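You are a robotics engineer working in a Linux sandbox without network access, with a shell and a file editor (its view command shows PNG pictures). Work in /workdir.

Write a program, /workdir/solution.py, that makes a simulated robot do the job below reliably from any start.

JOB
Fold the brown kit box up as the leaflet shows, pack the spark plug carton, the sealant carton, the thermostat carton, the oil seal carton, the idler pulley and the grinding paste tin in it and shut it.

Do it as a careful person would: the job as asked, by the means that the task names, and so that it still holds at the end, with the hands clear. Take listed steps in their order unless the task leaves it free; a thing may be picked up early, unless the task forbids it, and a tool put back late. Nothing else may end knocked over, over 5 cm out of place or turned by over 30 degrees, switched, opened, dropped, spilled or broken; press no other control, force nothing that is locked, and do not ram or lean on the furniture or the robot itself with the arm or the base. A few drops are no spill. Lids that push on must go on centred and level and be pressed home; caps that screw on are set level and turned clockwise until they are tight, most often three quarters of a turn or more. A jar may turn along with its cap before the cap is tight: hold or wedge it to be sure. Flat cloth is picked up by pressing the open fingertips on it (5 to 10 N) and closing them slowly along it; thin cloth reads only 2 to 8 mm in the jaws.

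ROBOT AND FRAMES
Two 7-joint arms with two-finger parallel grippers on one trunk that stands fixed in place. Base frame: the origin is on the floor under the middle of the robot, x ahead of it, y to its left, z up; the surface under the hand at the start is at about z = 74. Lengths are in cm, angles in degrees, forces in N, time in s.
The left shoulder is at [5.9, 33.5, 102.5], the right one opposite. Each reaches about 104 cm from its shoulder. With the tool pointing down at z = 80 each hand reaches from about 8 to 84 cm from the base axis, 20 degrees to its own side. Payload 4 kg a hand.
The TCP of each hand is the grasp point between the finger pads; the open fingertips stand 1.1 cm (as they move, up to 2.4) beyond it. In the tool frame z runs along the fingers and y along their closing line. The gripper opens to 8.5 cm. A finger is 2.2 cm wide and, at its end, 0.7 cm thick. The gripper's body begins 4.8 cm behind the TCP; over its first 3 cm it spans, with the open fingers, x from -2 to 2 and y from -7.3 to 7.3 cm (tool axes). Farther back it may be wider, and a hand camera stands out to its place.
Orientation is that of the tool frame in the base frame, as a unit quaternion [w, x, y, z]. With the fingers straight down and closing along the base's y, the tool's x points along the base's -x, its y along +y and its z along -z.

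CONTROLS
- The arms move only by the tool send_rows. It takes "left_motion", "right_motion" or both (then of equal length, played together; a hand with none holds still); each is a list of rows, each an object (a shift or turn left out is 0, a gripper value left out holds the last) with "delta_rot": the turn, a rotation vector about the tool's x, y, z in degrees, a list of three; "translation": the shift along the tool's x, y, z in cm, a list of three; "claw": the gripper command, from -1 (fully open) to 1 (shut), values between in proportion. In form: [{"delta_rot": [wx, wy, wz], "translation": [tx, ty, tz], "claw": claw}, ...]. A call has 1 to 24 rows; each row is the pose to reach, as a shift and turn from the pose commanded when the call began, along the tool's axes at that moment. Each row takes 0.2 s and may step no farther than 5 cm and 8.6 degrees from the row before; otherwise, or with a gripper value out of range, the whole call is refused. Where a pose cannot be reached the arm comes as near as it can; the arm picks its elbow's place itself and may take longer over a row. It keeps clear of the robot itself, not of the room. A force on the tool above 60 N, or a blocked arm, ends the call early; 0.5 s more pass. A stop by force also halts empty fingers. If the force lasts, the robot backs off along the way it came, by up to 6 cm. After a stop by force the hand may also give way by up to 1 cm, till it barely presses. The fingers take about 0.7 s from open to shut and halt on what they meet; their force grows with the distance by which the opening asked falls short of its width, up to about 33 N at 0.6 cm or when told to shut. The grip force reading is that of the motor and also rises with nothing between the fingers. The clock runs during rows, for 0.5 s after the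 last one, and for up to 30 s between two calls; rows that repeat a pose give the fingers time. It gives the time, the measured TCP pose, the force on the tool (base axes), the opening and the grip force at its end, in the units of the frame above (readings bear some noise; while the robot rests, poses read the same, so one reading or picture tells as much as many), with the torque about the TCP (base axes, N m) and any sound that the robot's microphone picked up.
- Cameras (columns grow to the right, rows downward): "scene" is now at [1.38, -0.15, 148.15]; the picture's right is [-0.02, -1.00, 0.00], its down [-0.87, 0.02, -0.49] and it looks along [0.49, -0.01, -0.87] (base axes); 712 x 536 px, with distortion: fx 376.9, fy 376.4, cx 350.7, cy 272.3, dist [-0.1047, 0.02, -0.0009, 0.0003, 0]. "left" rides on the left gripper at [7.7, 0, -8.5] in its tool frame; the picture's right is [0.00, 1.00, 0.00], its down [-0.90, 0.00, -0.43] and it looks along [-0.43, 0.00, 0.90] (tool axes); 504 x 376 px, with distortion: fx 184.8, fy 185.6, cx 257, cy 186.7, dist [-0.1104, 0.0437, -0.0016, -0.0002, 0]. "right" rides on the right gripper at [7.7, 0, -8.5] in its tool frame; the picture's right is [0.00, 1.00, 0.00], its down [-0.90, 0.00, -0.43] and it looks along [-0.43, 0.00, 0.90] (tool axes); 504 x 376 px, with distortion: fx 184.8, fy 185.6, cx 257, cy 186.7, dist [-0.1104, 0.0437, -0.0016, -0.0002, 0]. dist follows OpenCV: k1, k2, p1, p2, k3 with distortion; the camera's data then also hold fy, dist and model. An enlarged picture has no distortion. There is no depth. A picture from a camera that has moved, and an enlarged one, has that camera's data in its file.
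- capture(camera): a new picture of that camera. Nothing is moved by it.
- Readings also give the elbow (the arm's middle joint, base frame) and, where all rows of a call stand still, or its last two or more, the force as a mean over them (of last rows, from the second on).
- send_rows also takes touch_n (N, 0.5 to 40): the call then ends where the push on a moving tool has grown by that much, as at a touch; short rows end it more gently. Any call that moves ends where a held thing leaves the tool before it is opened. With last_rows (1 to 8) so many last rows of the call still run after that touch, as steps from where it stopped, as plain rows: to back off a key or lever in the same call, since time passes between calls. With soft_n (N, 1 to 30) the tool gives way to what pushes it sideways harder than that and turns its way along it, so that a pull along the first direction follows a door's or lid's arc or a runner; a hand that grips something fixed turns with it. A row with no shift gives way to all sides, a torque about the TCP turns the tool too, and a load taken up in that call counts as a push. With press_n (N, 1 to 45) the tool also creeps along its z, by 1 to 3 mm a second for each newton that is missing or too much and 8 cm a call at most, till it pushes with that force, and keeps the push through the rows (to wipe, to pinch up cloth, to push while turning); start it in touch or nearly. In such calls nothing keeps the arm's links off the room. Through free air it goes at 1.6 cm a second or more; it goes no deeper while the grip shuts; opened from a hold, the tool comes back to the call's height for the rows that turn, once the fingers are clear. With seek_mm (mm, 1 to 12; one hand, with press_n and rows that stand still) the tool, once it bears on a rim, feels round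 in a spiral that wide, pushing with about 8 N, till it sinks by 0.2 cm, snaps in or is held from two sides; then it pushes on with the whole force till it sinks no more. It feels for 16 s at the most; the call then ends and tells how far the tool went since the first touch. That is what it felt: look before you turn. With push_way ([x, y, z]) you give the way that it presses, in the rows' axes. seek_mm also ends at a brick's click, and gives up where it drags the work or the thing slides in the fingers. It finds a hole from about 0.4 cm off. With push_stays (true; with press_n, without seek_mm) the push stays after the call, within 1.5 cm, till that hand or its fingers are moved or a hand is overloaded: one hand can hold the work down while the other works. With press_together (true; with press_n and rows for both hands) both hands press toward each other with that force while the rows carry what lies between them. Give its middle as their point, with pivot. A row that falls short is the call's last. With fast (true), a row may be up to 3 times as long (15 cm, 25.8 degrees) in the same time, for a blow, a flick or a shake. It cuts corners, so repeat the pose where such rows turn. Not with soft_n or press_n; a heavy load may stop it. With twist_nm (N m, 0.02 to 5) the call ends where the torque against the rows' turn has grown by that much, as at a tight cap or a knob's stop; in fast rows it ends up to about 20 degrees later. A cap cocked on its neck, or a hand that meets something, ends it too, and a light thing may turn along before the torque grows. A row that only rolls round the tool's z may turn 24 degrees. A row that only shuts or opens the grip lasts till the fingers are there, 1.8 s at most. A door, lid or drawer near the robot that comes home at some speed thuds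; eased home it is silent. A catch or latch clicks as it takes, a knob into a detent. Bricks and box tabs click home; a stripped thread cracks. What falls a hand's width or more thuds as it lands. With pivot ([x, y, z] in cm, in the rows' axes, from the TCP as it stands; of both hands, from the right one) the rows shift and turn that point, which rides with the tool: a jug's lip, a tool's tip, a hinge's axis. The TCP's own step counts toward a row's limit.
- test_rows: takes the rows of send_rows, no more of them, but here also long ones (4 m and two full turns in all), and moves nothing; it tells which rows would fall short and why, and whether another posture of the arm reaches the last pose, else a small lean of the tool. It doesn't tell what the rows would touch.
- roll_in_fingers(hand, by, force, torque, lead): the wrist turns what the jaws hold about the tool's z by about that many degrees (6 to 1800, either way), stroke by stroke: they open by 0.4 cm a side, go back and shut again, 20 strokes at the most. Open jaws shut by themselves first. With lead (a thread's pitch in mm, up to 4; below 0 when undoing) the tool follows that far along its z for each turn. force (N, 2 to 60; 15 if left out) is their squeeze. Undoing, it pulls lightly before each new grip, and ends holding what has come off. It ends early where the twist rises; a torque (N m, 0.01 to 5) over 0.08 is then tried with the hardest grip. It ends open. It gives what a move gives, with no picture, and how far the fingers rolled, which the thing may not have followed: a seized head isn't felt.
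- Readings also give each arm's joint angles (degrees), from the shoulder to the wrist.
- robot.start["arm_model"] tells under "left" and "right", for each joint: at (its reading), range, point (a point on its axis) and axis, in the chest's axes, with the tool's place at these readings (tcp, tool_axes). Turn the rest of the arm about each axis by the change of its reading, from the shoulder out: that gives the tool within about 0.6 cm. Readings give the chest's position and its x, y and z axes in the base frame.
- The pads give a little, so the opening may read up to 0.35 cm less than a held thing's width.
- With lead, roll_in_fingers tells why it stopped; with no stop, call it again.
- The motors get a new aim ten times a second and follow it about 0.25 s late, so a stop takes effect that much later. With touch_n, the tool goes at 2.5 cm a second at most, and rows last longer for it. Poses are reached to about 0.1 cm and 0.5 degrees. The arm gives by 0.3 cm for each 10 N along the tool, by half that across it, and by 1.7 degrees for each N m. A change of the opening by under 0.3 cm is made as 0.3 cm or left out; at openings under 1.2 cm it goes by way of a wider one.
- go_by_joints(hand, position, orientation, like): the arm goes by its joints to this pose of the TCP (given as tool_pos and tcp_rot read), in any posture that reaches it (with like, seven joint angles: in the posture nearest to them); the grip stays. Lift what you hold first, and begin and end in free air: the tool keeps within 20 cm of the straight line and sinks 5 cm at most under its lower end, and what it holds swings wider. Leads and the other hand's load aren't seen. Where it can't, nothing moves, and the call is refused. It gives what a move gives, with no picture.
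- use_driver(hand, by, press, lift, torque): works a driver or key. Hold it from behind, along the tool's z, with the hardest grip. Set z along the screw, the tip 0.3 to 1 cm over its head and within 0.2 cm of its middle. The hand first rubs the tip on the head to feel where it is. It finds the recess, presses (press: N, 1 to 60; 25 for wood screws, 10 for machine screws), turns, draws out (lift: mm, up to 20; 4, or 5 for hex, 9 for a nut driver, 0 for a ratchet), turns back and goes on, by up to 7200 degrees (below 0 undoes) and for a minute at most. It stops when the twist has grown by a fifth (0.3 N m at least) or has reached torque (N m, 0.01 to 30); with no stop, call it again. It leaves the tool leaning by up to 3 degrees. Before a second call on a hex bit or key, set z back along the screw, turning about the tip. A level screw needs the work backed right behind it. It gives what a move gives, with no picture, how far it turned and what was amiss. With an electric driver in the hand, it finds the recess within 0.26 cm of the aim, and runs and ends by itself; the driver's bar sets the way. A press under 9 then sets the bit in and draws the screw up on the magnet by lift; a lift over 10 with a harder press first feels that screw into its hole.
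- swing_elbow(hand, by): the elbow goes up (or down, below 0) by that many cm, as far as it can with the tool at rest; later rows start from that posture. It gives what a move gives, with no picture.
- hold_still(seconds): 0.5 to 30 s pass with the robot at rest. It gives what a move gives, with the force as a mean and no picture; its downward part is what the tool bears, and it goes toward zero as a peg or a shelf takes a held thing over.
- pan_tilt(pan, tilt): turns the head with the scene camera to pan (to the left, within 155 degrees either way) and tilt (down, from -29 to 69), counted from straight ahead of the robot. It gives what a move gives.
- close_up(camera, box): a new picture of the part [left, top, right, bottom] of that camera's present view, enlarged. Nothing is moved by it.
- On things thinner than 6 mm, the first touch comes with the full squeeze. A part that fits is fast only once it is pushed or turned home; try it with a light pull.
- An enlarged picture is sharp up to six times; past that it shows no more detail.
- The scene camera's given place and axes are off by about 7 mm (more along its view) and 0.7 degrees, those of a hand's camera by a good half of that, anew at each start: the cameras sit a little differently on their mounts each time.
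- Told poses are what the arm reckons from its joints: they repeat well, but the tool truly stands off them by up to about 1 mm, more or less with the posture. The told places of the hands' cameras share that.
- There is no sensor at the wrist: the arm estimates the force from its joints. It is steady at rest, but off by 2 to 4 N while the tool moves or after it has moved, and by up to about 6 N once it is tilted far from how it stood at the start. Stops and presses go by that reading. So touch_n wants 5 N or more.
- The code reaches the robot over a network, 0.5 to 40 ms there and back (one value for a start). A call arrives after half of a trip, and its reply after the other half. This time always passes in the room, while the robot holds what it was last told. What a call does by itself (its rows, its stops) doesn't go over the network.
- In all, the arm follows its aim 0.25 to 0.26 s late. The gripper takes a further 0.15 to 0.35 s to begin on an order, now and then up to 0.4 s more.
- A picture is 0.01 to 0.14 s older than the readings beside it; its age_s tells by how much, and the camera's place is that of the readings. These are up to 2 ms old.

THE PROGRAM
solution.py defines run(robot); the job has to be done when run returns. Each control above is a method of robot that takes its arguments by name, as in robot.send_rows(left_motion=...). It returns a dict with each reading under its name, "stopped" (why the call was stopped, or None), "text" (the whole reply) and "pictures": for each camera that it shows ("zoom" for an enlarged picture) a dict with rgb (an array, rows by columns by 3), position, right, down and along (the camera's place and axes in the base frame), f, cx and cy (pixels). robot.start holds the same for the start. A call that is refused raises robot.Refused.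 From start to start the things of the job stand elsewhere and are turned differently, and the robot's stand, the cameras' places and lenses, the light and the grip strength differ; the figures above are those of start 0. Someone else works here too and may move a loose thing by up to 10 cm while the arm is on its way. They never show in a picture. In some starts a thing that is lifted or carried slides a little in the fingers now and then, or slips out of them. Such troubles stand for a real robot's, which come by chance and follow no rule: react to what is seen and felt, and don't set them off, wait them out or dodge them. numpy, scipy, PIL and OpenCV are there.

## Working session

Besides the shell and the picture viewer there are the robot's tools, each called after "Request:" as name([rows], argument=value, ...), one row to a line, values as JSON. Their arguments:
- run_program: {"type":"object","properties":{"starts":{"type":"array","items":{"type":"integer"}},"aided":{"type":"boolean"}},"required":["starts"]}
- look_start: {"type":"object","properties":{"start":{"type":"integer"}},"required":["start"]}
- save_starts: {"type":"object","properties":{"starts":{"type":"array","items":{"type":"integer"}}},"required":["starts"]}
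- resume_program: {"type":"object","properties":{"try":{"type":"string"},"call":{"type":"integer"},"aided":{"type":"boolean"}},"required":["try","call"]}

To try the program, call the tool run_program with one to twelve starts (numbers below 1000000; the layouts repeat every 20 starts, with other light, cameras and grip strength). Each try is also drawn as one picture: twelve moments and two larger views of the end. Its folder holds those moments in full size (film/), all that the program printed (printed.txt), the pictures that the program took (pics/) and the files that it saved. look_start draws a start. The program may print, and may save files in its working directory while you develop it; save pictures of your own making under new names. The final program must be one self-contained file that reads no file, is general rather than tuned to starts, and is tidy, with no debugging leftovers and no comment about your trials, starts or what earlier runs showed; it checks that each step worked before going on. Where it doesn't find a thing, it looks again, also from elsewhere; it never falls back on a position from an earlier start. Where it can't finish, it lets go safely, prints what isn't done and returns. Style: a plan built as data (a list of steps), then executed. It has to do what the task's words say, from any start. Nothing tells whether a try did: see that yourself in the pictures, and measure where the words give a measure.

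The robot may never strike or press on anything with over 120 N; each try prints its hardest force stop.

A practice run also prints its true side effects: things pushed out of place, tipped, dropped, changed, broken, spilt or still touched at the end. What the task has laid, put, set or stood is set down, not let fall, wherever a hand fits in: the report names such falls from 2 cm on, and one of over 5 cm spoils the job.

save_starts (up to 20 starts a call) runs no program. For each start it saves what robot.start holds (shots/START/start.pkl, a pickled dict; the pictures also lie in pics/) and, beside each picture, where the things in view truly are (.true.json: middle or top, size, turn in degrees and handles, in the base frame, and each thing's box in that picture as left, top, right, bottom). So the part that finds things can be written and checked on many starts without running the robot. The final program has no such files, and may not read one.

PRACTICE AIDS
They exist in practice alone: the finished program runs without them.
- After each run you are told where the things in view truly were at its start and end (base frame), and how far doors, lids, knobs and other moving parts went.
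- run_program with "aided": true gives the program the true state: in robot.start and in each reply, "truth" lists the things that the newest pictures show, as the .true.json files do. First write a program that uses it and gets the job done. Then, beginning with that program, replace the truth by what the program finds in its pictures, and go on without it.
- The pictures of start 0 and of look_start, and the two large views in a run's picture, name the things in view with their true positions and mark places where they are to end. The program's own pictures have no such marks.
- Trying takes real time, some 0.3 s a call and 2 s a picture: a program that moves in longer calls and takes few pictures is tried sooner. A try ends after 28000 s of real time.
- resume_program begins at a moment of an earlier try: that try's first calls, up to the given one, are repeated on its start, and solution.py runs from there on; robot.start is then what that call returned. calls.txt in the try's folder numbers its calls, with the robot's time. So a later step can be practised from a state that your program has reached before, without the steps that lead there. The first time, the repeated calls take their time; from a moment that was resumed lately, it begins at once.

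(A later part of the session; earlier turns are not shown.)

View /workdir/runs/114_start207/film.png

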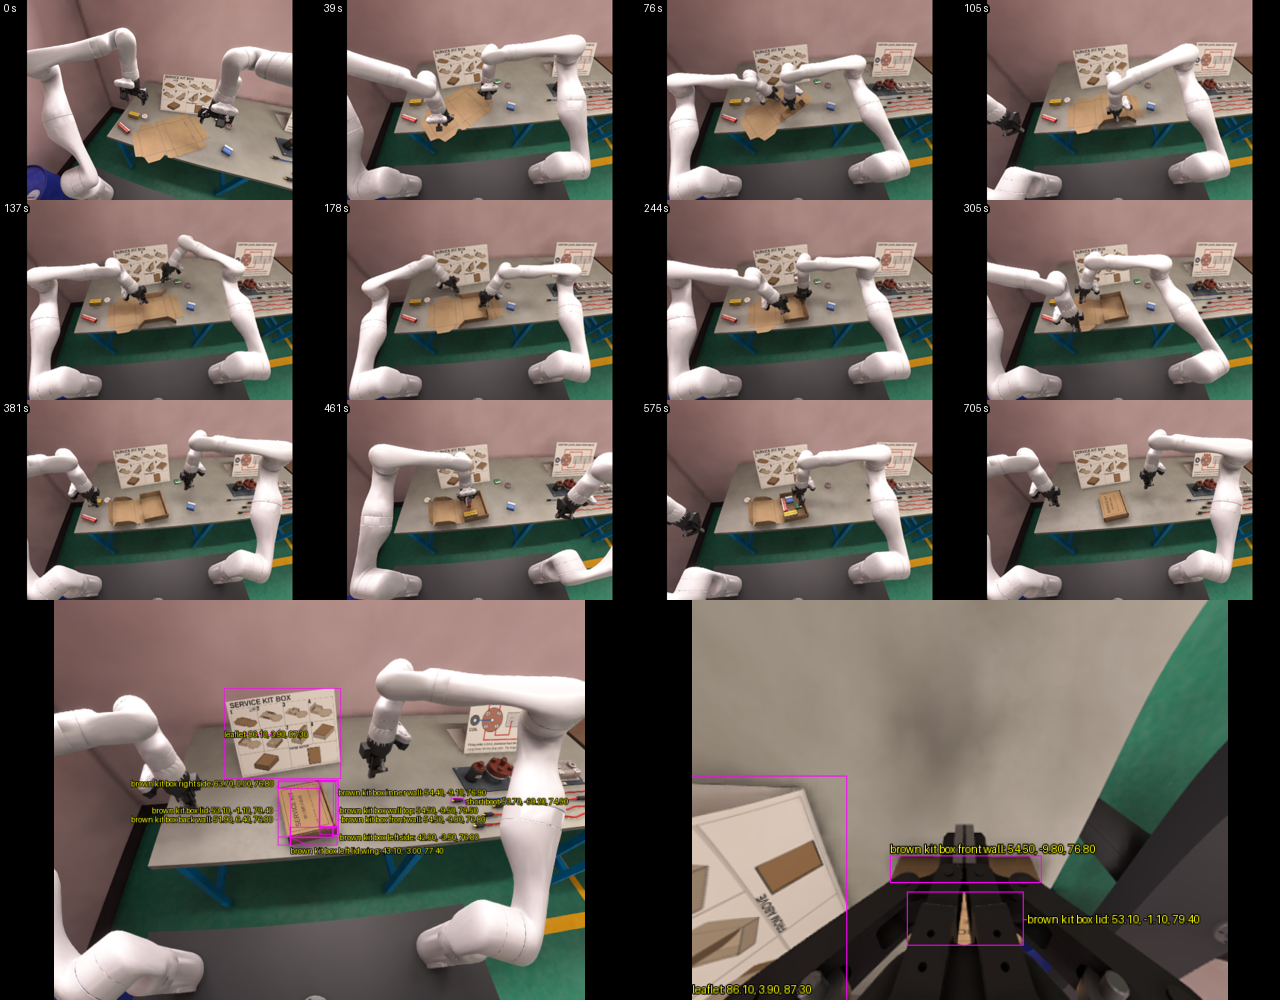

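```bash
cd /workdir; cat > dev/contents.py <<'E'
import sys,glob,cv2,numpy as np
tiles=[]
for d in sys.argv[2:]:
    r=sorted(glob.glob(d+'/pics/*_right.png'))[-1]; z=sorted(glob.glob(d+'/pics/*_zoom.png'))[-1]
    a=cv2.resize(cv2.imread(r),(400,300)); b=cv2.resize(cv2.imread(z),(340,300))
    t=np.hstack([a,b]); cv2.putText(t,d.split('start')[1],(5,25),0,0.8,(0,255,255),2); tiles.append(t)
if len(tiles)%2: tiles.append(tiles[0]*0)
cv2.imwrite(sys.argv[1],np.vstack([np.hstack(tiles[i:i+2]) for i in range(0,len(tiles),2)]))
E
python3 dev/contents.py /tmp/a.png runs/114_start20*
```

```text
(no output)
```

View /tmp/a.png

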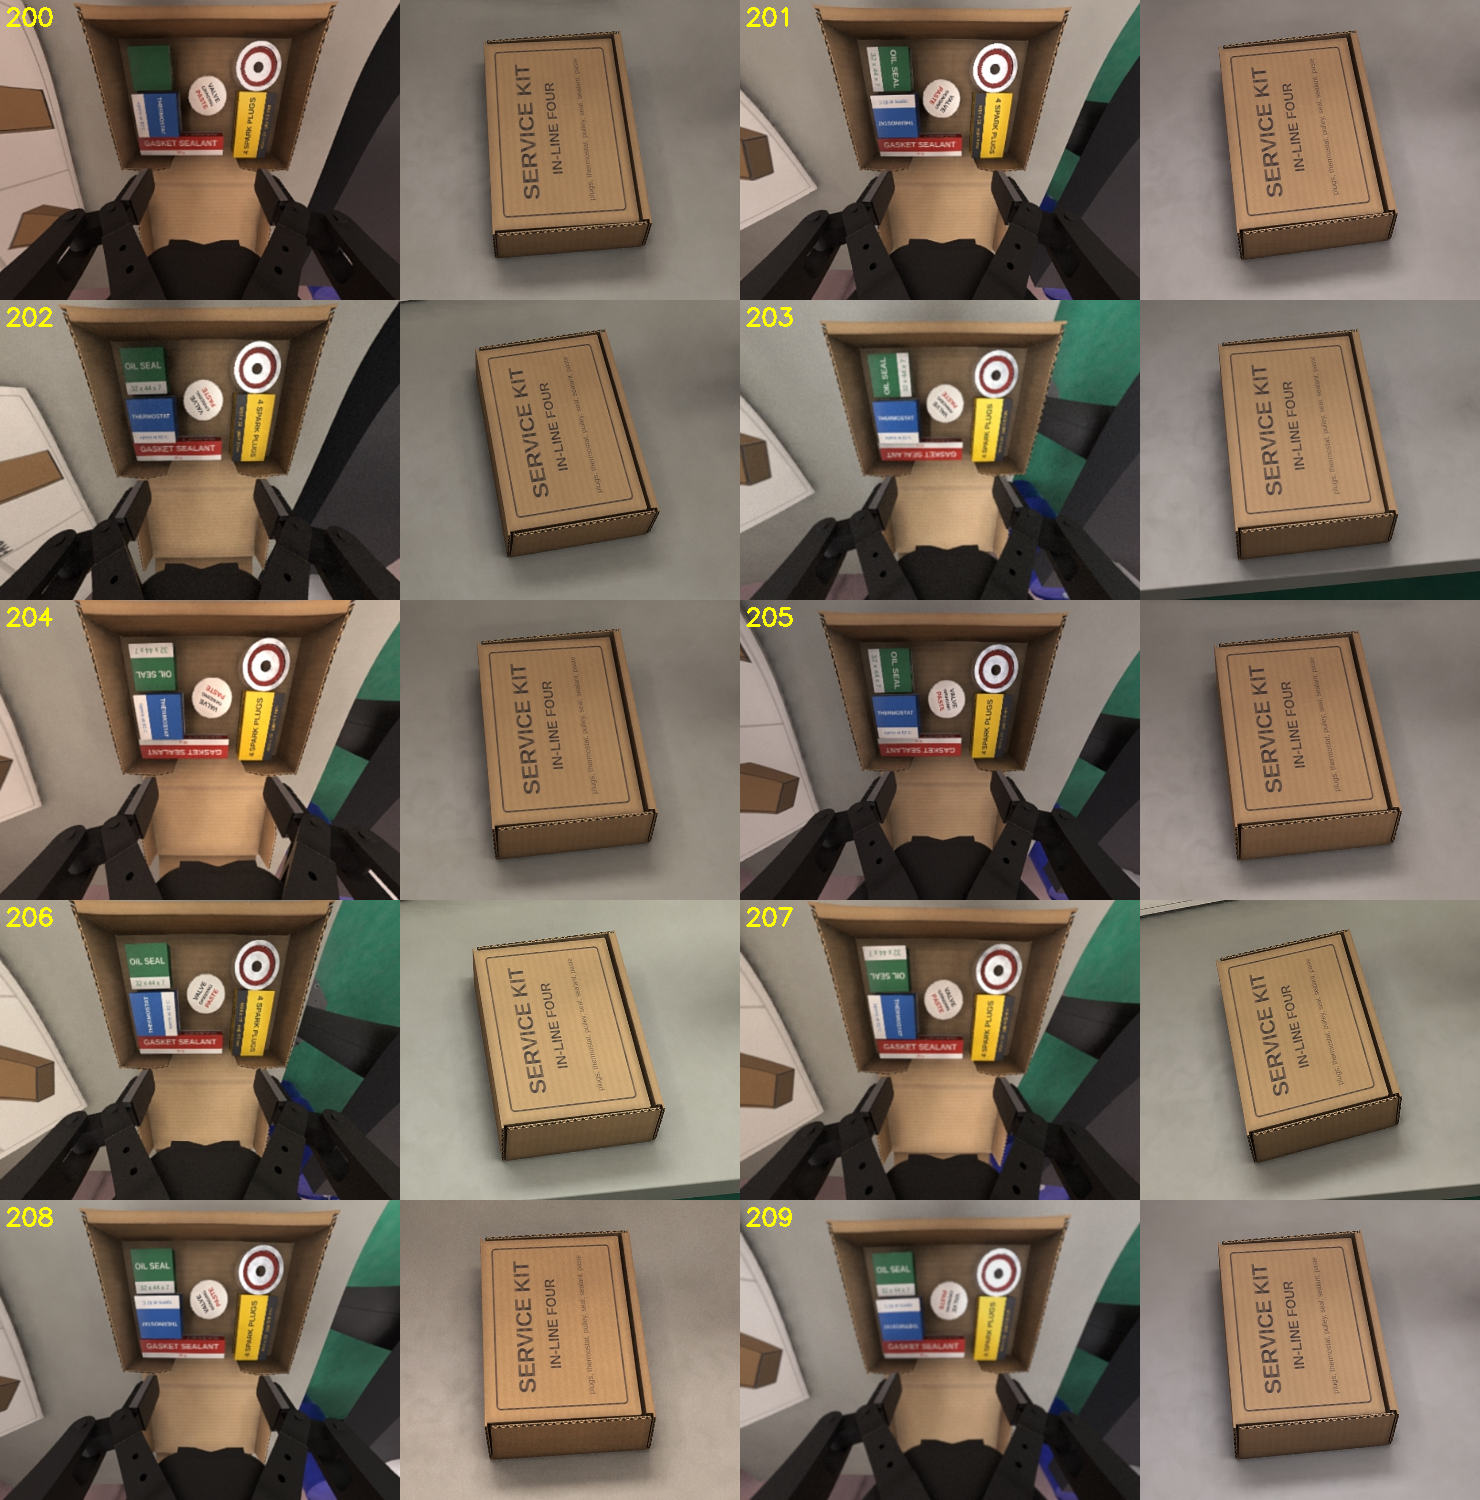

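Request:
run_program(starts=[210,211,212,213,214,215,216,217,218,219])

```text
start 210: the program ran to its end; ended at 648 s after 335 calls; force stops 0; side effects: none; picture: runs/115_start210/film.png
truly, at the start (base frame, cm): brown kit box middle [44.5, -7.0, 74.1], turned 7.0 degrees; spark plug carton middle [34.7, 29.8, 75.2], turned 170.0 degrees; brown kit box inside top [44.5, -6.8, 74.3], turned 7.0 degrees; sealant carton middle [60.3, 31.9, 75.1], turned -80.0 degrees; thermostat carton middle [38.7, -40.7, 75.4], turned 18.0 degrees; oil seal carton middle [46.8, -35.6, 74.9], turned 6.0 degrees; idler pulley middle [59.6, -36.3, 75.2], turned -179.0 degrees; grinding paste tin middle [40.4, 40.0, 75.2], turned -179.0 degrees; brown kit box right lid wing middle [54.2, 15.7, 74.1], turned to 0.0 degrees (shut 90.0, open 0.0); brown kit box inner wall middle [46.4, -23.6, 74.1], turned to -0.0 degrees (shut 90.0, open 0.0); brown kit box wall top middle [46.1, -20.7, 74.1], turned to -0.0 degrees (shut 90.0, open 0.0); brown kit box lid middle [42.1, 14.0, 74.1], turned to 0.0 degrees (shut 90.0, open 0.0); brown kit box front wall middle [45.7, -17.7, 74.1], turned to -0.0 degrees (shut 90.0, open 0.0); brown kit box lid flap middle [40.9, 23.8, 74.1], turned to 0.0 degrees (shut 90.0, open 0.0); brown kit box right back ear middle [56.5, 5.2, 74.1], turned to 0.0 degrees (shut 90.0, open 0.0); brown kit box right front ear middle [58.9, -16.1, 74.1], turned to -0.0 degrees (shut 90.0, open 0.0)
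truly, at the end (base frame, cm): brown kit box middle [44.2, -7.4, 74.1], turned 4.0 degrees; brown kit box wall top middle [44.7, -15.2, 79.5], turned to 85.8 degrees (shut 90.0, open 0.0); brown kit box front wall middle [44.7, -15.6, 76.8], turned to 89.5 degrees (shut 90.0, open 0.0); brown kit box inner wall middle [44.7, -14.8, 76.9], turned to 93.4 degrees (shut 90.0, open 0.0); brown kit box lid flap middle [44.6, -14.4, 76.8], turned to 85.8 degrees (shut 90.0, open 0.0); brown kit box lid middle [44.1, -6.7, 79.2], turned to 93.9 degrees (shut 90.0, open 0.0); brown kit box left side middle [33.5, -8.1, 76.8], turned to 90.0 degrees (shut 90.0, open 0.0); brown kit box left lid wing middle [34.0, -7.7, 77.2], turned to 90.5 degrees (shut 90.0, open 0.0); brown kit box right lid wing middle [54.3, -6.3, 77.2], turned to 91.0 degrees (shut 90.0, open 0.0); brown kit box right side middle [54.8, -6.7, 76.8], turned to 89.6 degrees (shut 90.0, open 0.0); brown kit box back wall middle [43.6, 0.9, 76.8], turned to 87.7 degrees (shut 90.0, open 0.0); brown kit box left back ear middle [35.9, -0.1, 76.8], turned to 89.5 degrees (shut 90.0, open 0.0); short boot middle [38.8, -65.2, 74.9], turned -180.0 degrees; leaflet middle [73.5, 2.4, 87.3], turned -91.0 degrees
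truly, parts that move: brown kit box right lid wing turns from 90 (shut) to 0 (open) degrees: 0 at the start, 0 to 162 on the way, 91 at the end; brown kit box inner wall turns from 90 (shut) to 0 (open) degrees: -0 at the start, -0 to 138 on the way, 93.4 at the end; brown kit box wall top turns from 90 (shut) to 0 (open) degrees: -0 at the start, -1.3 to 86.8 on the way, 85.8 at the end; brown kit box lid turns from 90 (shut) to 0 (open) degrees: 0 at the start, -1 to 93.9 on the way, 93.9 at the end; brown kit box front wall turns from 90 (shut) to 0 (open) degrees: -0 at the start, -0.2 to 90.5 on the way, 89.5 at the end; brown kit box lid flap turns from 90 (shut) to 0 (open) degrees: 0 at the start, -1 to 117.3 on the way, 85.8 at the end; brown kit box right back ear turns from 90 (shut) to 0 (open) degrees: 0 at the start, -76.6 to 158.5 on the way, 87.2 at the end; brown kit box right front ear turns from 90 (shut) to 0 (open) degrees: -0 at the start, -76.6 to 159.5 on the way, 89.6 at the end
The box is folded, packed and shut.

start 211: the program ran to its end; ended at 631 s after 320 calls; force stops 0; side effects: none; picture: runs/115_start211/film.png
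truly, at the start (base frame, cm): brown kit box middle [55.6, -14.3, 74.1], turned 16.0 degrees; spark plug carton middle [46.4, 27.3, 75.2], turned -53.0 degrees; brown kit box inside top [55.6, -14.1, 74.3], turned 16.0 degrees; sealant carton middle [73.1, 21.4, 75.1], turned -67.0 degrees; thermostat carton middle [41.2, -46.3, 75.4], turned -171.0 degrees; oil seal carton middle [55.2, -51.7, 74.9], turned 145.0 degrees; idler pulley middle [38.3, -35.0, 75.2], turned -41.0 degrees; grinding paste tin middle [57.1, 38.4, 75.2], turned -174.0 degrees; brown kit box lid middle [50.0, 6.1, 74.1], turned to 0.0 degrees (shut 90.0, open 0.0); brown kit box left front ear middle [45.7, -28.2, 74.1], turned to -0.0 degrees (shut 90.0, open 0.0); brown kit box right lid wing middle [61.7, 9.7, 74.1], turned to 0.0 degrees (shut 90.0, open 0.0); brown kit box lid flap middle [47.4, 15.6, 74.1], turned to 0.0 degrees (shut 90.0, open 0.0); brown kit box left side middle [42.8, -17.8, 74.1], turned to 0.0 degrees (shut 90.0, open 0.0); brown kit box front wall middle [58.5, -24.7, 74.1], turned to -0.0 degrees (shut 90.0, open 0.0); brown kit box back wall middle [52.7, -3.9, 74.1], turned to -0.0 degrees (shut 90.0, open 0.0); brown kit box wall top middle [59.3, -27.6, 74.1], turned to -0.0 degrees (shut 90.0, open 0.0)
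truly, at the end (base frame, cm): brown kit box middle [51.4, -12.6, 74.1], turned -5.0 degrees; brown kit box wall top middle [50.8, -20.5, 79.5], turned to 81.7 degrees (shut 90.0, open 0.0); brown kit box front wall middle [50.8, -20.8, 76.8], turned to 89.5 degrees (shut 90.0, open 0.0); brown kit box inner wall middle [50.8, -20.1, 76.9], turned to 97.4 degrees (shut 90.0, open 0.0); brown kit box lid flap middle [50.8, -19.7, 76.7], turned to 87.7 degrees (shut 90.0, open 0.0); brown kit box left front ear middle [43.1, -19.8, 76.8], turned to 89.6 degrees (shut 90.0, open 0.0); brown kit box lid middle [51.5, -12.1, 79.2], turned to 92.4 degrees (shut 90.0, open 0.0); brown kit box right lid wing middle [61.5, -13.2, 77.1], turned to 92.9 degrees (shut 90.0, open 0.0); brown kit box left lid wing middle [41.3, -11.5, 77.1], turned to 91.6 degrees (shut 90.0, open 0.0); brown kit box right side middle [62.1, -13.5, 76.8], turned to 89.5 degrees (shut 90.0, open 0.0); brown kit box left side middle [40.8, -11.8, 76.8], turned to 89.8 degrees (shut 90.0, open 0.0); brown kit box back wall middle [52.1, -4.5, 76.8], turned to 89.5 degrees (shut 90.0, open 0.0); brown kit box left back ear middle [44.4, -4.2, 76.8], turned to 89.6 degrees (shut 90.0, open 0.0); short boot middle [48.7, -70.2, 74.9], turned -180.0 degrees; leaflet middle [85.4, -18.3, 87.3], turned -83.0 degrees; short boot middle [36.8, -73.7, 74.9], turned 0.0 degrees
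truly, parts that move: brown kit box lid turns from 90 (shut) to 0 (open) degrees: 0 at the start, -0.9 to 92.4 on the way, 92.4 at the end; brown kit box left front ear turns from 90 (shut) to 0 (open) degrees: -0 at the start, -77.8 to 160.3 on the way, 89.6 at the end; brown kit box right lid wing turns from 90 (shut) to 0 (open) degrees: 0 at the start, 0 to 164.5 on the way, 92.9 at the end; brown kit box lid flap turns from 90 (shut) to 0 (open) degrees: 0 at the start, -1.7 to 117.6 on the way, 87.7 at the end; brown kit box left side turns from 90 (shut) to 0 (open) degrees: 0 at the start, 0 to 160.9 on the way, 89.8 at the end; brown kit box front wall turns from 90 (shut) to 0 (open) degrees: -0 at the start, -0.1 to 90.5 on the way, 89.5 at the end; brown kit box back wall turns from 90 (shut) to 0 (open) degrees: -0 at the start, -0.1 to 90.5 on the way, 89.5 at the end; brown kit box wall top turns from 90 (shut) to 0 (open) degrees: -0 at the start, -0.3 to 82.1 on the way, 81.7 at the end
The box is folded, packed and shut.

start 212: the program ran to its end; ended at 660 s after 335 calls; force stops 0; side effects: none; picture: runs/115_start212/film.png
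truly, at the start (base frame, cm): brown kit box middle [46.7, -8.0, 74.1], turned 18.0 degrees; spark plug carton middle [67.2, 40.7, 75.2], turned 2.0 degrees; brown kit box inside top [46.6, -7.8, 74.3], turned 18.0 degrees; sealant carton middle [39.8, 31.3, 75.1], turned 30.0 degrees; thermostat carton middle [61.3, -35.1, 75.4], turned -148.0 degrees; oil seal carton middle [35.4, -34.8, 74.9], turned -37.0 degrees; idler pulley middle [27.6, -22.5, 75.2], turned 102.0 degrees; grinding paste tin middle [47.4, 40.7, 75.2], turned 56.0 degrees; brown kit box right lid wing middle [51.6, 16.2, 74.1], turned to 0.0 degrees (shut 90.0, open 0.0); brown kit box lid middle [40.1, 12.1, 74.1], turned to 0.0 degrees (shut 90.0, open 0.0); brown kit box lid flap middle [37.0, 21.5, 74.1], turned to 0.0 degrees (shut 90.0, open 0.0); brown kit box right back ear middle [56.0, 6.4, 74.1], turned to 0.0 degrees (shut 90.0, open 0.0); brown kit box front wall middle [50.0, -18.3, 74.1], turned to -0.0 degrees (shut 90.0, open 0.0); leaflet middle [74.5, 6.2, 87.3], turned -86.0 degrees; brown kit box left side middle [34.0, -12.1, 74.1], turned to 0.0 degrees (shut 90.0, open 0.0); brown kit box wall top middle [50.9, -21.1, 74.1], turned to -0.0 degrees (shut 90.0, open 0.0)
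truly, at the end (base frame, cm): brown kit box middle [44.9, -9.8, 74.1], turned -2.0 degrees; brown kit box wall top middle [44.7, -17.7, 79.5], turned to 84.5 degrees (shut 90.0, open 0.0); brown kit box front wall middle [44.6, -18.0, 76.8], turned to 89.5 degrees (shut 90.0, open 0.0); brown kit box inner wall middle [44.7, -17.3, 76.9], turned to 94.6 degrees (shut 90.0, open 0.0); brown kit box lid flap middle [44.7, -16.9, 76.8], turned to 87.3 degrees (shut 90.0, open 0.0); brown kit box left front ear middle [36.9, -17.4, 76.8], turned to 89.6 degrees (shut 90.0, open 0.0); brown kit box lid middle [44.9, -9.2, 79.2], turned to 92.7 degrees (shut 90.0, open 0.0); brown kit box left lid wing middle [34.7, -9.2, 77.2], turned to 91.0 degrees (shut 90.0, open 0.0); brown kit box left side middle [34.2, -9.5, 76.8], turned to 89.5 degrees (shut 90.0, open 0.0); brown kit box right lid wing middle [55.0, -9.8, 77.2], turned to 91.7 degrees (shut 90.0, open 0.0); brown kit box right side middle [55.6, -10.2, 76.8], turned to 89.5 degrees (shut 90.0, open 0.0); brown kit box back wall middle [45.1, -1.6, 76.8], turned to 88.9 degrees (shut 90.0, open 0.0); brown kit box left back ear middle [37.4, -1.8, 76.8], turned to 89.5 degrees (shut 90.0, open 0.0); leaflet middle [74.5, 6.2, 87.3], turned -86.0 degrees; short boot middle [43.7, -65.2, 74.9], turned -180.0 degrees; short boot middle [31.8, -68.7, 74.9], turned 0.0 degrees
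truly, parts that move: brown kit box right lid wing turns from 90 (shut) to 0 (open) degrees: 0 at the start, 0 to 162.1 on the way, 91.7 at the end; brown kit box lid turns from 90 (shut) to 0 (open) degrees: 0 at the start, -1 to 92.7 on the way, 92.7 at the end; brown kit box lid flap turns from 90 (shut) to 0 (open) degrees: 0 at the start, -2 to 118.8 on the way, 87.3 at the end; brown kit box right back ear turns from 90 (shut) to 0 (open) degrees: 0 at the start, -76.7 to 158.2 on the way, 87.1 at the end; brown kit box front wall turns from 90 (shut) to 0 (open) degrees: -0 at the start, -0.1 to 90.5 on the way, 89.5 at the end; brown kit box left side turns from 90 (shut) to 0 (open) degrees: 0 at the start, 0 to 161.3 on the way, 89.5 at the end; brown kit box wall top turns from 90 (shut) to 0 (open) degrees: -0 at the start, -1.4 to 85.7 on the way, 84.5 at the end; brown kit box left front ear turns from 90 (shut) to 0 (open) degrees: -0 at the start, -78.8 to 159.2 on the way, 89.6 at the end
The box is folded, packed and shut.

start 213: the program ran to its end; ended at 657 s after 330 calls; force stops 0; side effects: none; picture: runs/115_start213/film.png
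truly, at the start (base frame, cm): brown kit box middle [54.2, -9.8, 74.1], turned -16.0 degrees; spark plug carton middle [33.9, 20.4, 75.2], turned 150.0 degrees; brown kit box inside top [54.3, -9.6, 74.3], turned -16.0 degrees; sealant carton middle [70.5, 26.9, 75.1], turned -173.0 degrees; thermostat carton middle [46.5, -51.8, 75.4], turned -62.0 degrees; oil seal carton middle [46.7, -33.0, 74.9], turned -148.0 degrees; idler pulley middle [60.9, -54.7, 75.2], turned -82.0 degrees; grinding paste tin middle [47.0, 29.8, 75.2], turned 78.0 degrees; brown kit box left lid wing middle [48.2, 14.2, 74.1], turned to 0.0 degrees (shut 90.0, open 0.0); brown kit box lid middle [59.9, 10.6, 74.1], turned to 0.0 degrees (shut 90.0, open 0.0); brown kit box inner wall middle [49.7, -25.9, 74.1], turned to -0.0 degrees (shut 90.0, open 0.0); brown kit box back wall middle [57.1, 0.7, 74.1], turned to -0.0 degrees (shut 90.0, open 0.0); brown kit box left back ear middle [44.3, 4.2, 74.1], turned to 0.0 degrees (shut 90.0, open 0.0); brown kit box wall top middle [50.5, -23.1, 74.1], turned to -0.0 degrees (shut 90.0, open 0.0); brown kit box lid flap middle [62.6, 20.1, 74.1], turned to 0.0 degrees (shut 90.0, open 0.0); brown kit box front wall middle [51.3, -20.2, 74.1], turned to -0.0 degrees (shut 90.0, open 0.0)
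truly, at the end (base frame, cm): brown kit box middle [53.7, -8.9, 74.1], turned 2.0 degrees; brown kit box wall top middle [54.0, -16.7, 79.5], turned to 84.4 degrees (shut 90.0, open 0.0); brown kit box front wall middle [54.0, -17.0, 76.8], turned to 89.5 degrees (shut 90.0, open 0.0); brown kit box inner wall middle [54.0, -16.3, 76.9], turned to 94.8 degrees (shut 90.0, open 0.0); brown kit box lid flap middle [54.0, -15.9, 76.7], turned to 85.5 degrees (shut 90.0, open 0.0); brown kit box left front ear middle [46.3, -16.9, 76.8], turned to 89.6 degrees (shut 90.0, open 0.0); brown kit box lid middle [53.7, -8.1, 79.2], turned to 94.3 degrees (shut 90.0, open 0.0); brown kit box right side middle [64.4, -8.5, 76.8], turned to 89.6 degrees (shut 90.0, open 0.0); brown kit box right lid wing middle [63.9, -8.1, 77.1], turned to 91.1 degrees (shut 90.0, open 0.0); brown kit box left side middle [43.1, -9.2, 76.8], turned to 89.6 degrees (shut 90.0, open 0.0); brown kit box left lid wing middle [43.5, -8.7, 77.1], turned to 90.3 degrees (shut 90.0, open 0.0); brown kit box back wall middle [53.5, -0.6, 76.8], turned to 87.8 degrees (shut 90.0, open 0.0); brown kit box left back ear middle [45.8, -1.3, 76.8], turned to 89.7 degrees (shut 90.0, open 0.0); leaflet middle [84.6, -15.3, 87.3], turned -91.0 degrees
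truly, parts that move: brown kit box left lid wing turns from 90 (shut) to 0 (open) degrees: 0 at the start, 0 to 161.1 on the way, 90.3 at the end; brown kit box lid turns from 90 (shut) to 0 (open) degrees: 0 at the start, -0.9 to 94.3 on the way, 94.3 at the end; brown kit box inner wall turns from 90 (shut) to 0 (open) degrees: -0 at the start, -0 to 128.3 on the way, 94.8 at the end; brown kit box back wall turns from 90 (shut) to 0 (open) degrees: -0 at the start, -0.1 to 90.5 on the way, 87.8 at the end; brown kit box left back ear turns from 90 (shut) to 0 (open) degrees: 0 at the start, -77.3 to 159.8 on the way, 89.7 at the end; brown kit box wall top turns from 90 (shut) to 0 (open) degrees: -0 at the start, -0.3 to 84.7 on the way, 84.4 at the end; brown kit box lid flap turns from 90 (shut) to 0 (open) degrees: 0 at the start, -1.7 to 117.7 on the way, 85.5 at the end; brown kit box front wall turns from 90 (shut) to 0 (open) degrees: -0 at the start, -0.1 to 90.5 on the way, 89.5 at the end
The box is folded, packed and shut.

start 214: the program ran to its end; ended at 744 s after 372 calls; force stops 0; side effects: none; picture: runs/115_start214/film.png
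truly, at the start (base frame, cm): brown kit box middle [51.3, -8.8, 74.1], turned 0.0 degrees; spark plug carton middle [46.2, 29.4, 75.2], turned 51.0 degrees; brown kit box inside top [51.3, -8.6, 74.3], turned 0.0 degrees; sealant carton middle [78.3, 13.9, 75.1], turned -90.0 degrees; thermostat carton middle [51.9, -34.8, 75.4], turned 114.0 degrees; oil seal carton middle [50.4, -45.0, 74.9], turned -107.0 degrees; idler pulley middle [72.3, -51.9, 75.2], turned 116.0 degrees; grinding paste tin middle [73.8, 28.5, 75.2], turned -51.0 degrees; brown kit box lid middle [51.4, 12.3, 74.1], turned to 0.0 degrees (shut 90.0, open 0.0); brown kit box back wall middle [51.4, 2.0, 74.1], turned to -0.0 degrees (shut 90.0, open 0.0); brown kit box right lid wing middle [63.7, 12.6, 74.1], turned to 0.0 degrees (shut 90.0, open 0.0); brown kit box right back ear middle [64.7, 1.9, 74.1], turned to 0.0 degrees (shut 90.0, open 0.0); brown kit box lid flap middle [51.5, 22.2, 74.1], turned to -0.0 degrees (shut 90.0, open 0.0); brown kit box left lid wing middle [39.2, 12.7, 74.1], turned to 0.0 degrees (shut 90.0, open 0.0); brown kit box left back ear middle [38.1, 2.0, 74.1], turned to 0.0 degrees (shut 90.0, open 0.0); brown kit box right side middle [64.6, -8.9, 74.1], turned to 0.0 degrees (shut 90.0, open 0.0)
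truly, at the end (base frame, cm): brown kit box middle [51.3, -6.9, 74.1], turned 1.0 degrees; brown kit box wall top middle [51.5, -14.7, 79.5], turned to 82.4 degrees (shut 90.0, open 0.0); brown kit box front wall middle [51.5, -15.1, 76.8], turned to 89.5 degrees (shut 90.0, open 0.0); brown kit box inner wall middle [51.5, -14.4, 76.9], turned to 96.8 degrees (shut 90.0, open 0.0); brown kit box lid flap middle [51.5, -13.9, 76.9], turned to 86.3 degrees (shut 90.0, open 0.0); brown kit box left front ear middle [43.7, -14.9, 76.8], turned to 89.6 degrees (shut 90.0, open 0.0); brown kit box lid middle [51.3, -6.2, 79.3], turned to 93.5 degrees (shut 90.0, open 0.0); brown kit box left lid wing middle [41.1, -6.6, 77.2], turned to 90.2 degrees (shut 90.0, open 0.0); brown kit box left side middle [40.7, -7.1, 76.8], turned to 89.5 degrees (shut 90.0, open 0.0); brown kit box right lid wing middle [61.5, -6.3, 77.2], turned to 90.9 degrees (shut 90.0, open 0.0); brown kit box right side middle [62.0, -6.7, 76.8], turned to 89.5 degrees (shut 90.0, open 0.0); brown kit box back wall middle [51.2, 1.4, 76.8], turned to 87.7 degrees (shut 90.0, open 0.0); brown kit box left back ear middle [43.5, 0.8, 76.8], turned to 89.5 degrees (shut 90.0, open 0.0)
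truly, parts that move: brown kit box lid turns from 90 (shut) to 0 (open) degrees: 0 at the start, -0.9 to 93.5 on the way, 93.5 at the end; brown kit box back wall turns from 90 (shut) to 0 (open) degrees: -0 at the start, -0.1 to 90.5 on the way, 87.7 at the end; brown kit box right lid wing turns from 90 (shut) to 0 (open) degrees: 0 at the start, 0 to 161.2 on the way, 90.9 at the end; brown kit box right back ear turns from 90 (shut) to 0 (open) degrees: 0 at the start, -75.5 to 158.5 on the way, 87.3 at the end; brown kit box lid flap turns from 90 (shut) to 0 (open) degrees: -0 at the start, -1.1 to 118.4 on the way, 86.3 at the end; brown kit box left lid wing turns from 90 (shut) to 0 (open) degrees: 0 at the start, 0 to 159.8 on the way, 90.2 at the end; brown kit box left back ear turns from 90 (shut) to 0 (open) degrees: 0 at the start, -78.1 to 158.4 on the way, 89.5 at the end; brown kit box right side turns from 90 (shut) to 0 (open) degrees: 0 at the start, 0 to 160.2 on the way, 89.5 at the end
fold the back wall up: the flap is not in the fingers
fold the near wing: the near wing stands at -1 degrees
The box is folded, packed and shut.

start 215: the program ran to its end; ended at 670 s after 338 calls; force stops 0; side effects: none; picture: runs/115_start215/film.png
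truly, at the start (base frame, cm): brown kit box middle [54.8, -5.9, 74.1], turned 4.0 degrees; spark plug carton middle [83.3, 24.9, 75.2], turned 76.0 degrees; brown kit box inside top [54.8, -5.7, 74.3], turned 4.0 degrees; sealant carton middle [64.7, 34.9, 75.1], turned 55.0 degrees; thermostat carton middle [85.9, -36.7, 75.4], turned 34.0 degrees; oil seal carton middle [77.8, -48.5, 74.9], turned 93.0 degrees; idler pulley middle [63.1, -38.0, 75.2], turned -107.0 degrees; grinding paste tin middle [49.6, 37.4, 75.2], turned -113.0 degrees; brown kit box left front ear middle [42.3, -17.6, 74.1], turned to -0.0 degrees (shut 90.0, open 0.0); brown kit box inner wall middle [56.0, -22.6, 74.1], turned to -0.0 degrees (shut 90.0, open 0.0); brown kit box wall top middle [55.8, -19.7, 74.1], turned to -0.0 degrees (shut 90.0, open 0.0); brown kit box front wall middle [55.6, -16.7, 74.1], turned to -0.0 degrees (shut 90.0, open 0.0); brown kit box left lid wing middle [41.1, 14.7, 74.1], turned to 0.0 degrees (shut 90.0, open 0.0); brown kit box lid middle [53.3, 15.2, 74.1], turned to 0.0 degrees (shut 90.0, open 0.0); brown kit box left back ear middle [40.8, 3.9, 74.1], turned to 0.0 degrees (shut 90.0, open 0.0); brown kit box lid flap middle [52.6, 25.0, 74.1], turned to 0.0 degrees (shut 90.0, open 0.0)
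truly, at the end (base frame, cm): brown kit box middle [55.6, -7.7, 74.1], turned 2.0 degrees; brown kit box wall top middle [55.8, -15.6, 79.5], turned to 81.9 degrees (shut 90.0, open 0.0); brown kit box front wall middle [55.8, -15.9, 76.8], turned to 89.5 degrees (shut 90.0, open 0.0); brown kit box inner wall middle [55.8, -15.2, 76.9], turned to 97.3 degrees (shut 90.0, open 0.0); brown kit box lid flap middle [55.8, -14.7, 76.8], turned to 86.0 degrees (shut 90.0, open 0.0); brown kit box left front ear middle [48.1, -15.8, 76.8], turned to 89.6 degrees (shut 90.0, open 0.0); brown kit box lid middle [55.6, -7.0, 79.2], turned to 93.8 degrees (shut 90.0, open 0.0); brown kit box left side middle [44.9, -8.0, 76.8], turned to 89.6 degrees (shut 90.0, open 0.0); brown kit box left lid wing middle [45.4, -7.6, 77.2], turned to 89.9 degrees (shut 90.0, open 0.0); brown kit box right lid wing middle [65.7, -7.0, 77.2], turned to 91.4 degrees (shut 90.0, open 0.0); brown kit box right side middle [66.2, -7.4, 76.8], turned to 89.6 degrees (shut 90.0, open 0.0); brown kit box back wall middle [55.3, 0.5, 76.8], turned to 87.7 degrees (shut 90.0, open 0.0); brown kit box left back ear middle [47.6, -0.1, 76.8], turned to 89.8 degrees (shut 90.0, open 0.0); short boot middle [58.8, -65.2, 74.9], turned -180.0 degrees; leaflet middle [91.6, -8.0, 87.3], turned -93.0 degrees; short boot middle [46.8, -68.7, 74.9], turned 0.0 degrees
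truly, parts that move: brown kit box left front ear turns from 90 (shut) to 0 (open) degrees: -0 at the start, -77.4 to 159.5 on the way, 89.6 at the end; brown kit box inner wall turns from 90 (shut) to 0 (open) degrees: -0 at the start, -0 to 133 on the way, 97.3 at the end; brown kit box wall top turns from 90 (shut) to 0 (open) degrees: -0 at the start, -0.4 to 82.1 on the way, 81.9 at the end; brown kit box front wall turns from 90 (shut) to 0 (open) degrees: -0 at the start, -0.1 to 90.5 on the way, 89.5 at the end; brown kit box left lid wing turns from 90 (shut) to 0 (open) degrees: 0 at the start, 0 to 159.5 on the way, 89.9 at the end; brown kit box lid turns from 90 (shut) to 0 (open) degrees: 0 at the start, -0.9 to 93.8 on the way, 93.8 at the end; brown kit box left back ear turns from 90 (shut) to 0 (open) degrees: 0 at the start, -77.4 to 157.9 on the way, 89.8 at the end; brown kit box lid flap turns from 90 (shut) to 0 (open) degrees: 0 at the start, -1.5 to 115.6 on the way, 86 at the end
pack the oil seal carton: the fingers hold 0.0 cm, which is not the oil seal carton
The box is folded, packed and shut.

start 216: the program ran to its end; ended at 637 s after 319 calls; force stops 0; side effects: none; picture: runs/115_start216/film.png
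truly, at the start (base frame, cm): brown kit box middle [64.0, -15.6, 74.1], turned 5.0 degrees; spark plug carton middle [50.0, 26.3, 75.2], turned 63.0 degrees; brown kit box inside top [64.0, -15.5, 74.3], turned 5.0 degrees; sealant carton middle [63.5, 25.0, 75.1], turned -12.0 degrees; thermostat carton middle [53.6, -53.8, 75.4], turned -66.0 degrees; oil seal carton middle [51.3, -42.4, 74.9], turned 133.0 degrees; idler pulley middle [66.3, -43.6, 75.2], turned -29.0 degrees; grinding paste tin middle [49.5, 37.5, 75.2], turned -41.0 degrees; brown kit box left front ear middle [51.7, -27.5, 74.1], turned to -0.0 degrees (shut 90.0, open 0.0); brown kit box left lid wing middle [49.9, 4.7, 74.1], turned to 0.0 degrees (shut 90.0, open 0.0); brown kit box left side middle [50.7, -16.8, 74.1], turned to 0.0 degrees (shut 90.0, open 0.0); brown kit box lid flap middle [61.2, 15.2, 74.1], turned to 0.0 degrees (shut 90.0, open 0.0); brown kit box lid middle [62.1, 5.4, 74.1], turned to 0.0 degrees (shut 90.0, open 0.0); brown kit box left back ear middle [49.8, -6.1, 74.1], turned to 0.0 degrees (shut 90.0, open 0.0); brown kit box wall top middle [65.3, -29.4, 74.1], turned to -0.0 degrees (shut 90.0, open 0.0); brown kit box front wall middle [65.0, -26.4, 74.1], turned to -0.0 degrees (shut 90.0, open 0.0)
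truly, at the end (base frame, cm): brown kit box middle [56.4, -14.7, 74.1], turned -2.0 degrees; brown kit box wall top middle [56.2, -22.5, 79.5], turned to 81.9 degrees (shut 90.0, open 0.0); brown kit box front wall middle [56.2, -22.9, 76.8], turned to 89.5 degrees (shut 90.0, open 0.0); brown kit box inner wall middle [56.2, -22.1, 76.9], turned to 97.2 degrees (shut 90.0, open 0.0); brown kit box lid flap middle [56.2, -21.7, 76.7], turned to 85.6 degrees (shut 90.0, open 0.0); brown kit box left front ear middle [48.4, -22.3, 76.8], turned to 89.6 degrees (shut 90.0, open 0.0); brown kit box lid middle [56.5, -14.0, 79.2], turned to 94.2 degrees (shut 90.0, open 0.0); brown kit box left side middle [45.8, -14.3, 76.8], turned to 89.6 degrees (shut 90.0, open 0.0); brown kit box left lid wing middle [46.3, -13.9, 77.1], turned to 91.2 degrees (shut 90.0, open 0.0); brown kit box right side middle [67.1, -15.0, 76.8], turned to 89.6 degrees (shut 90.0, open 0.0); brown kit box right lid wing middle [66.6, -14.6, 77.1], turned to 89.9 degrees (shut 90.0, open 0.0); brown kit box back wall middle [56.7, -6.4, 76.8], turned to 87.7 degrees (shut 90.0, open 0.0); brown kit box left back ear middle [49.0, -6.6, 76.8], turned to 89.7 degrees (shut 90.0, open 0.0); short boot middle [53.8, -70.2, 74.9], turned -180.0 degrees; short boot middle [41.8, -73.7, 74.9], turned 0.0 degrees; leaflet middle [94.2, -2.2, 87.3], turned -98.0 degrees
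truly, parts that move: brown kit box left front ear turns from 90 (shut) to 0 (open) degrees: -0 at the start, -77.3 to 159.2 on the way, 89.6 at the end; brown kit box left lid wing turns from 90 (shut) to 0 (open) degrees: 0 at the start, 0 to 162.1 on the way, 91.2 at the end; brown kit box left side turns from 90 (shut) to 0 (open) degrees: 0 at the start, 0 to 160.7 on the way, 89.6 at the end; brown kit box lid flap turns from 90 (shut) to 0 (open) degrees: 0 at the start, -1.9 to 117.8 on the way, 85.6 at the end; brown kit box lid turns from 90 (shut) to 0 (open) degrees: 0 at the start, -0.9 to 94.2 on the way, 94.2 at the end; brown kit box left back ear turns from 90 (shut) to 0 (open) degrees: 0 at the start, -77.2 to 158.8 on the way, 89.7 at the end; brown kit box wall top turns from 90 (shut) to 0 (open) degrees: -0 at the start, -0 to 82.2 on the way, 81.9 at the end; brown kit box front wall turns from 90 (shut) to 0 (open) degrees: -0 at the start, -0.1 to 90.5 on the way, 89.5 at the end
The box is folded, packed and shut.

start 217: the program ran to its end; ended at 727 s after 361 calls; force stops 0; side effects: none; picture: runs/115_start217/film.png
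truly, at the start (base frame, cm): brown kit box middle [57.2, -3.2, 74.1], turned -17.0 degrees; spark plug carton middle [57.5, 33.7, 75.2], turned 176.0 degrees; brown kit box inside top [57.2, -3.0, 74.3], turned -17.0 degrees; sealant carton middle [54.1, 44.6, 75.1], turned -112.0 degrees; thermostat carton middle [54.4, -34.4, 75.4], turned 141.0 degrees; oil seal carton middle [72.4, -26.3, 74.9], turned 57.0 degrees; idler pulley middle [80.9, -28.0, 75.2], turned 97.0 degrees; grinding paste tin middle [66.3, 46.8, 75.2], turned 40.0 degrees; brown kit box left lid wing middle [51.8, 20.9, 74.1], turned to 0.0 degrees (shut 90.0, open 0.0); brown kit box lid flap middle [66.3, 26.4, 74.1], turned to 0.0 degrees (shut 90.0, open 0.0); brown kit box lid middle [63.4, 17.0, 74.1], turned to 0.0 degrees (shut 90.0, open 0.0); brown kit box left back ear middle [47.6, 11.0, 74.1], turned to 0.0 degrees (shut 90.0, open 0.0); brown kit box back wall middle [60.4, 7.2, 74.1], turned to -0.0 degrees (shut 90.0, open 0.0); brown kit box right lid wing middle [75.2, 13.7, 74.1], turned to 0.0 degrees (shut 90.0, open 0.0); brown kit box right back ear middle [73.1, 3.2, 74.1], turned to 0.0 degrees (shut 90.0, open 0.0); short boot middle [46.8, -63.7, 74.9], turned 0.0 degrees
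truly, at the end (base frame, cm): brown kit box middle [57.3, -4.5, 74.1], turned 1.0 degrees; brown kit box wall top middle [57.5, -12.3, 79.5], turned to 83.1 degrees (shut 90.0, open 0.0); brown kit box front wall middle [57.5, -12.6, 76.8], turned to 89.5 degrees (shut 90.0, open 0.0); brown kit box inner wall middle [57.5, -11.9, 76.9], turned to 96.1 degrees (shut 90.0, open 0.0); brown kit box lid flap middle [57.5, -11.5, 76.8], turned to 86.0 degrees (shut 90.0, open 0.0); brown kit box left front ear middle [49.8, -12.5, 76.8], turned to 89.6 degrees (shut 90.0, open 0.0); brown kit box lid middle [57.3, -3.8, 79.2], turned to 93.8 degrees (shut 90.0, open 0.0); brown kit box left lid wing middle [47.1, -4.3, 77.2], turned to 90.8 degrees (shut 90.0, open 0.0); brown kit box left side middle [46.6, -4.7, 76.8], turned to 89.5 degrees (shut 90.0, open 0.0); brown kit box right lid wing middle [67.4, -3.8, 77.2], turned to 91.4 degrees (shut 90.0, open 0.0); brown kit box right side middle [68.0, -4.2, 76.8], turned to 89.5 degrees (shut 90.0, open 0.0); brown kit box back wall middle [57.1, 3.8, 76.8], turned to 87.7 degrees (shut 90.0, open 0.0); brown kit box left back ear middle [49.4, 3.2, 76.8], turned to 89.5 degrees (shut 90.0, open 0.0); short boot middle [58.8, -60.2, 74.9], turned -180.0 degrees; short boot middle [46.8, -63.7, 74.9], turned 0.0 degrees
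truly, parts that move: brown kit box left lid wing turns from 90 (shut) to 0 (open) degrees: 0 at the start, 0 to 160.9 on the way, 90.8 at the end; brown kit box lid flap turns from 90 (shut) to 0 (open) degrees: 0 at the start, -1.9 to 117.7 on the way, 86 at the end; brown kit box lid turns from 90 (shut) to 0 (open) degrees: 0 at the start, -0.9 to 93.8 on the way, 93.8 at the end; brown kit box left back ear turns from 90 (shut) to 0 (open) degrees: 0 at the start, -77.4 to 159.5 on the way, 89.5 at the end; brown kit box back wall turns from 90 (shut) to 0 (open) degrees: -0 at the start, -0.2 to 90.5 on the way, 87.7 at the end; brown kit box right lid wing turns from 90 (shut) to 0 (open) degrees: 0 at the start, 0 to 161.8 on the way, 91.4 at the end; brown kit box right back ear turns from 90 (shut) to 0 (open) degrees: 0 at the start, -76.3 to 158.7 on the way, 87.3 at the end; brown kit box left side turns from 90 (shut) to 0 (open) degrees: 0 at the start, 0 to 160.8 on the way, 89.5 at the end
pack the idler pulley: the fingers hold 2.0 cm, which is not the idler pulley
The box is folded, packed and shut.

start 218: the program ran to its end; ended at 664 s after 330 calls; force stops 0; side effects: none; picture: runs/115_start218/film.png
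truly, at the start (base frame, cm): brown kit box middle [59.2, -15.2, 74.1], turned 3.0 degrees; spark plug carton middle [66.8, 23.4, 75.2], turned -100.0 degrees; brown kit box inside top [59.2, -15.1, 74.3], turned 3.0 degrees; sealant carton middle [77.7, 19.1, 75.1], turned -153.0 degrees; thermostat carton middle [57.8, -60.2, 75.4], turned -71.0 degrees; oil seal carton middle [59.2, -44.7, 74.9], turned -124.0 degrees; idler pulley middle [81.6, -49.3, 75.2], turned 38.0 degrees; grinding paste tin middle [57.4, 25.8, 75.2], turned 67.0 degrees; brown kit box lid flap middle [57.3, 15.7, 74.1], turned to 0.0 degrees (shut 90.0, open 0.0); brown kit box lid middle [57.9, 5.8, 74.1], turned to 0.0 degrees (shut 90.0, open 0.0); brown kit box left lid wing middle [45.7, 5.4, 74.1], turned to 0.0 degrees (shut 90.0, open 0.0); brown kit box back wall middle [58.5, -4.4, 74.1], turned to -0.0 degrees (shut 90.0, open 0.0); brown kit box right lid wing middle [70.1, 6.9, 74.1], turned to 0.0 degrees (shut 90.0, open 0.0); brown kit box left back ear middle [45.3, -5.3, 74.1], turned to 0.0 degrees (shut 90.0, open 0.0); brown kit box left front ear middle [46.6, -26.8, 74.1], turned to -0.0 degrees (shut 90.0, open 0.0); brown kit box right back ear middle [71.8, -3.7, 74.1], turned to 0.0 degrees (shut 90.0, open 0.0)
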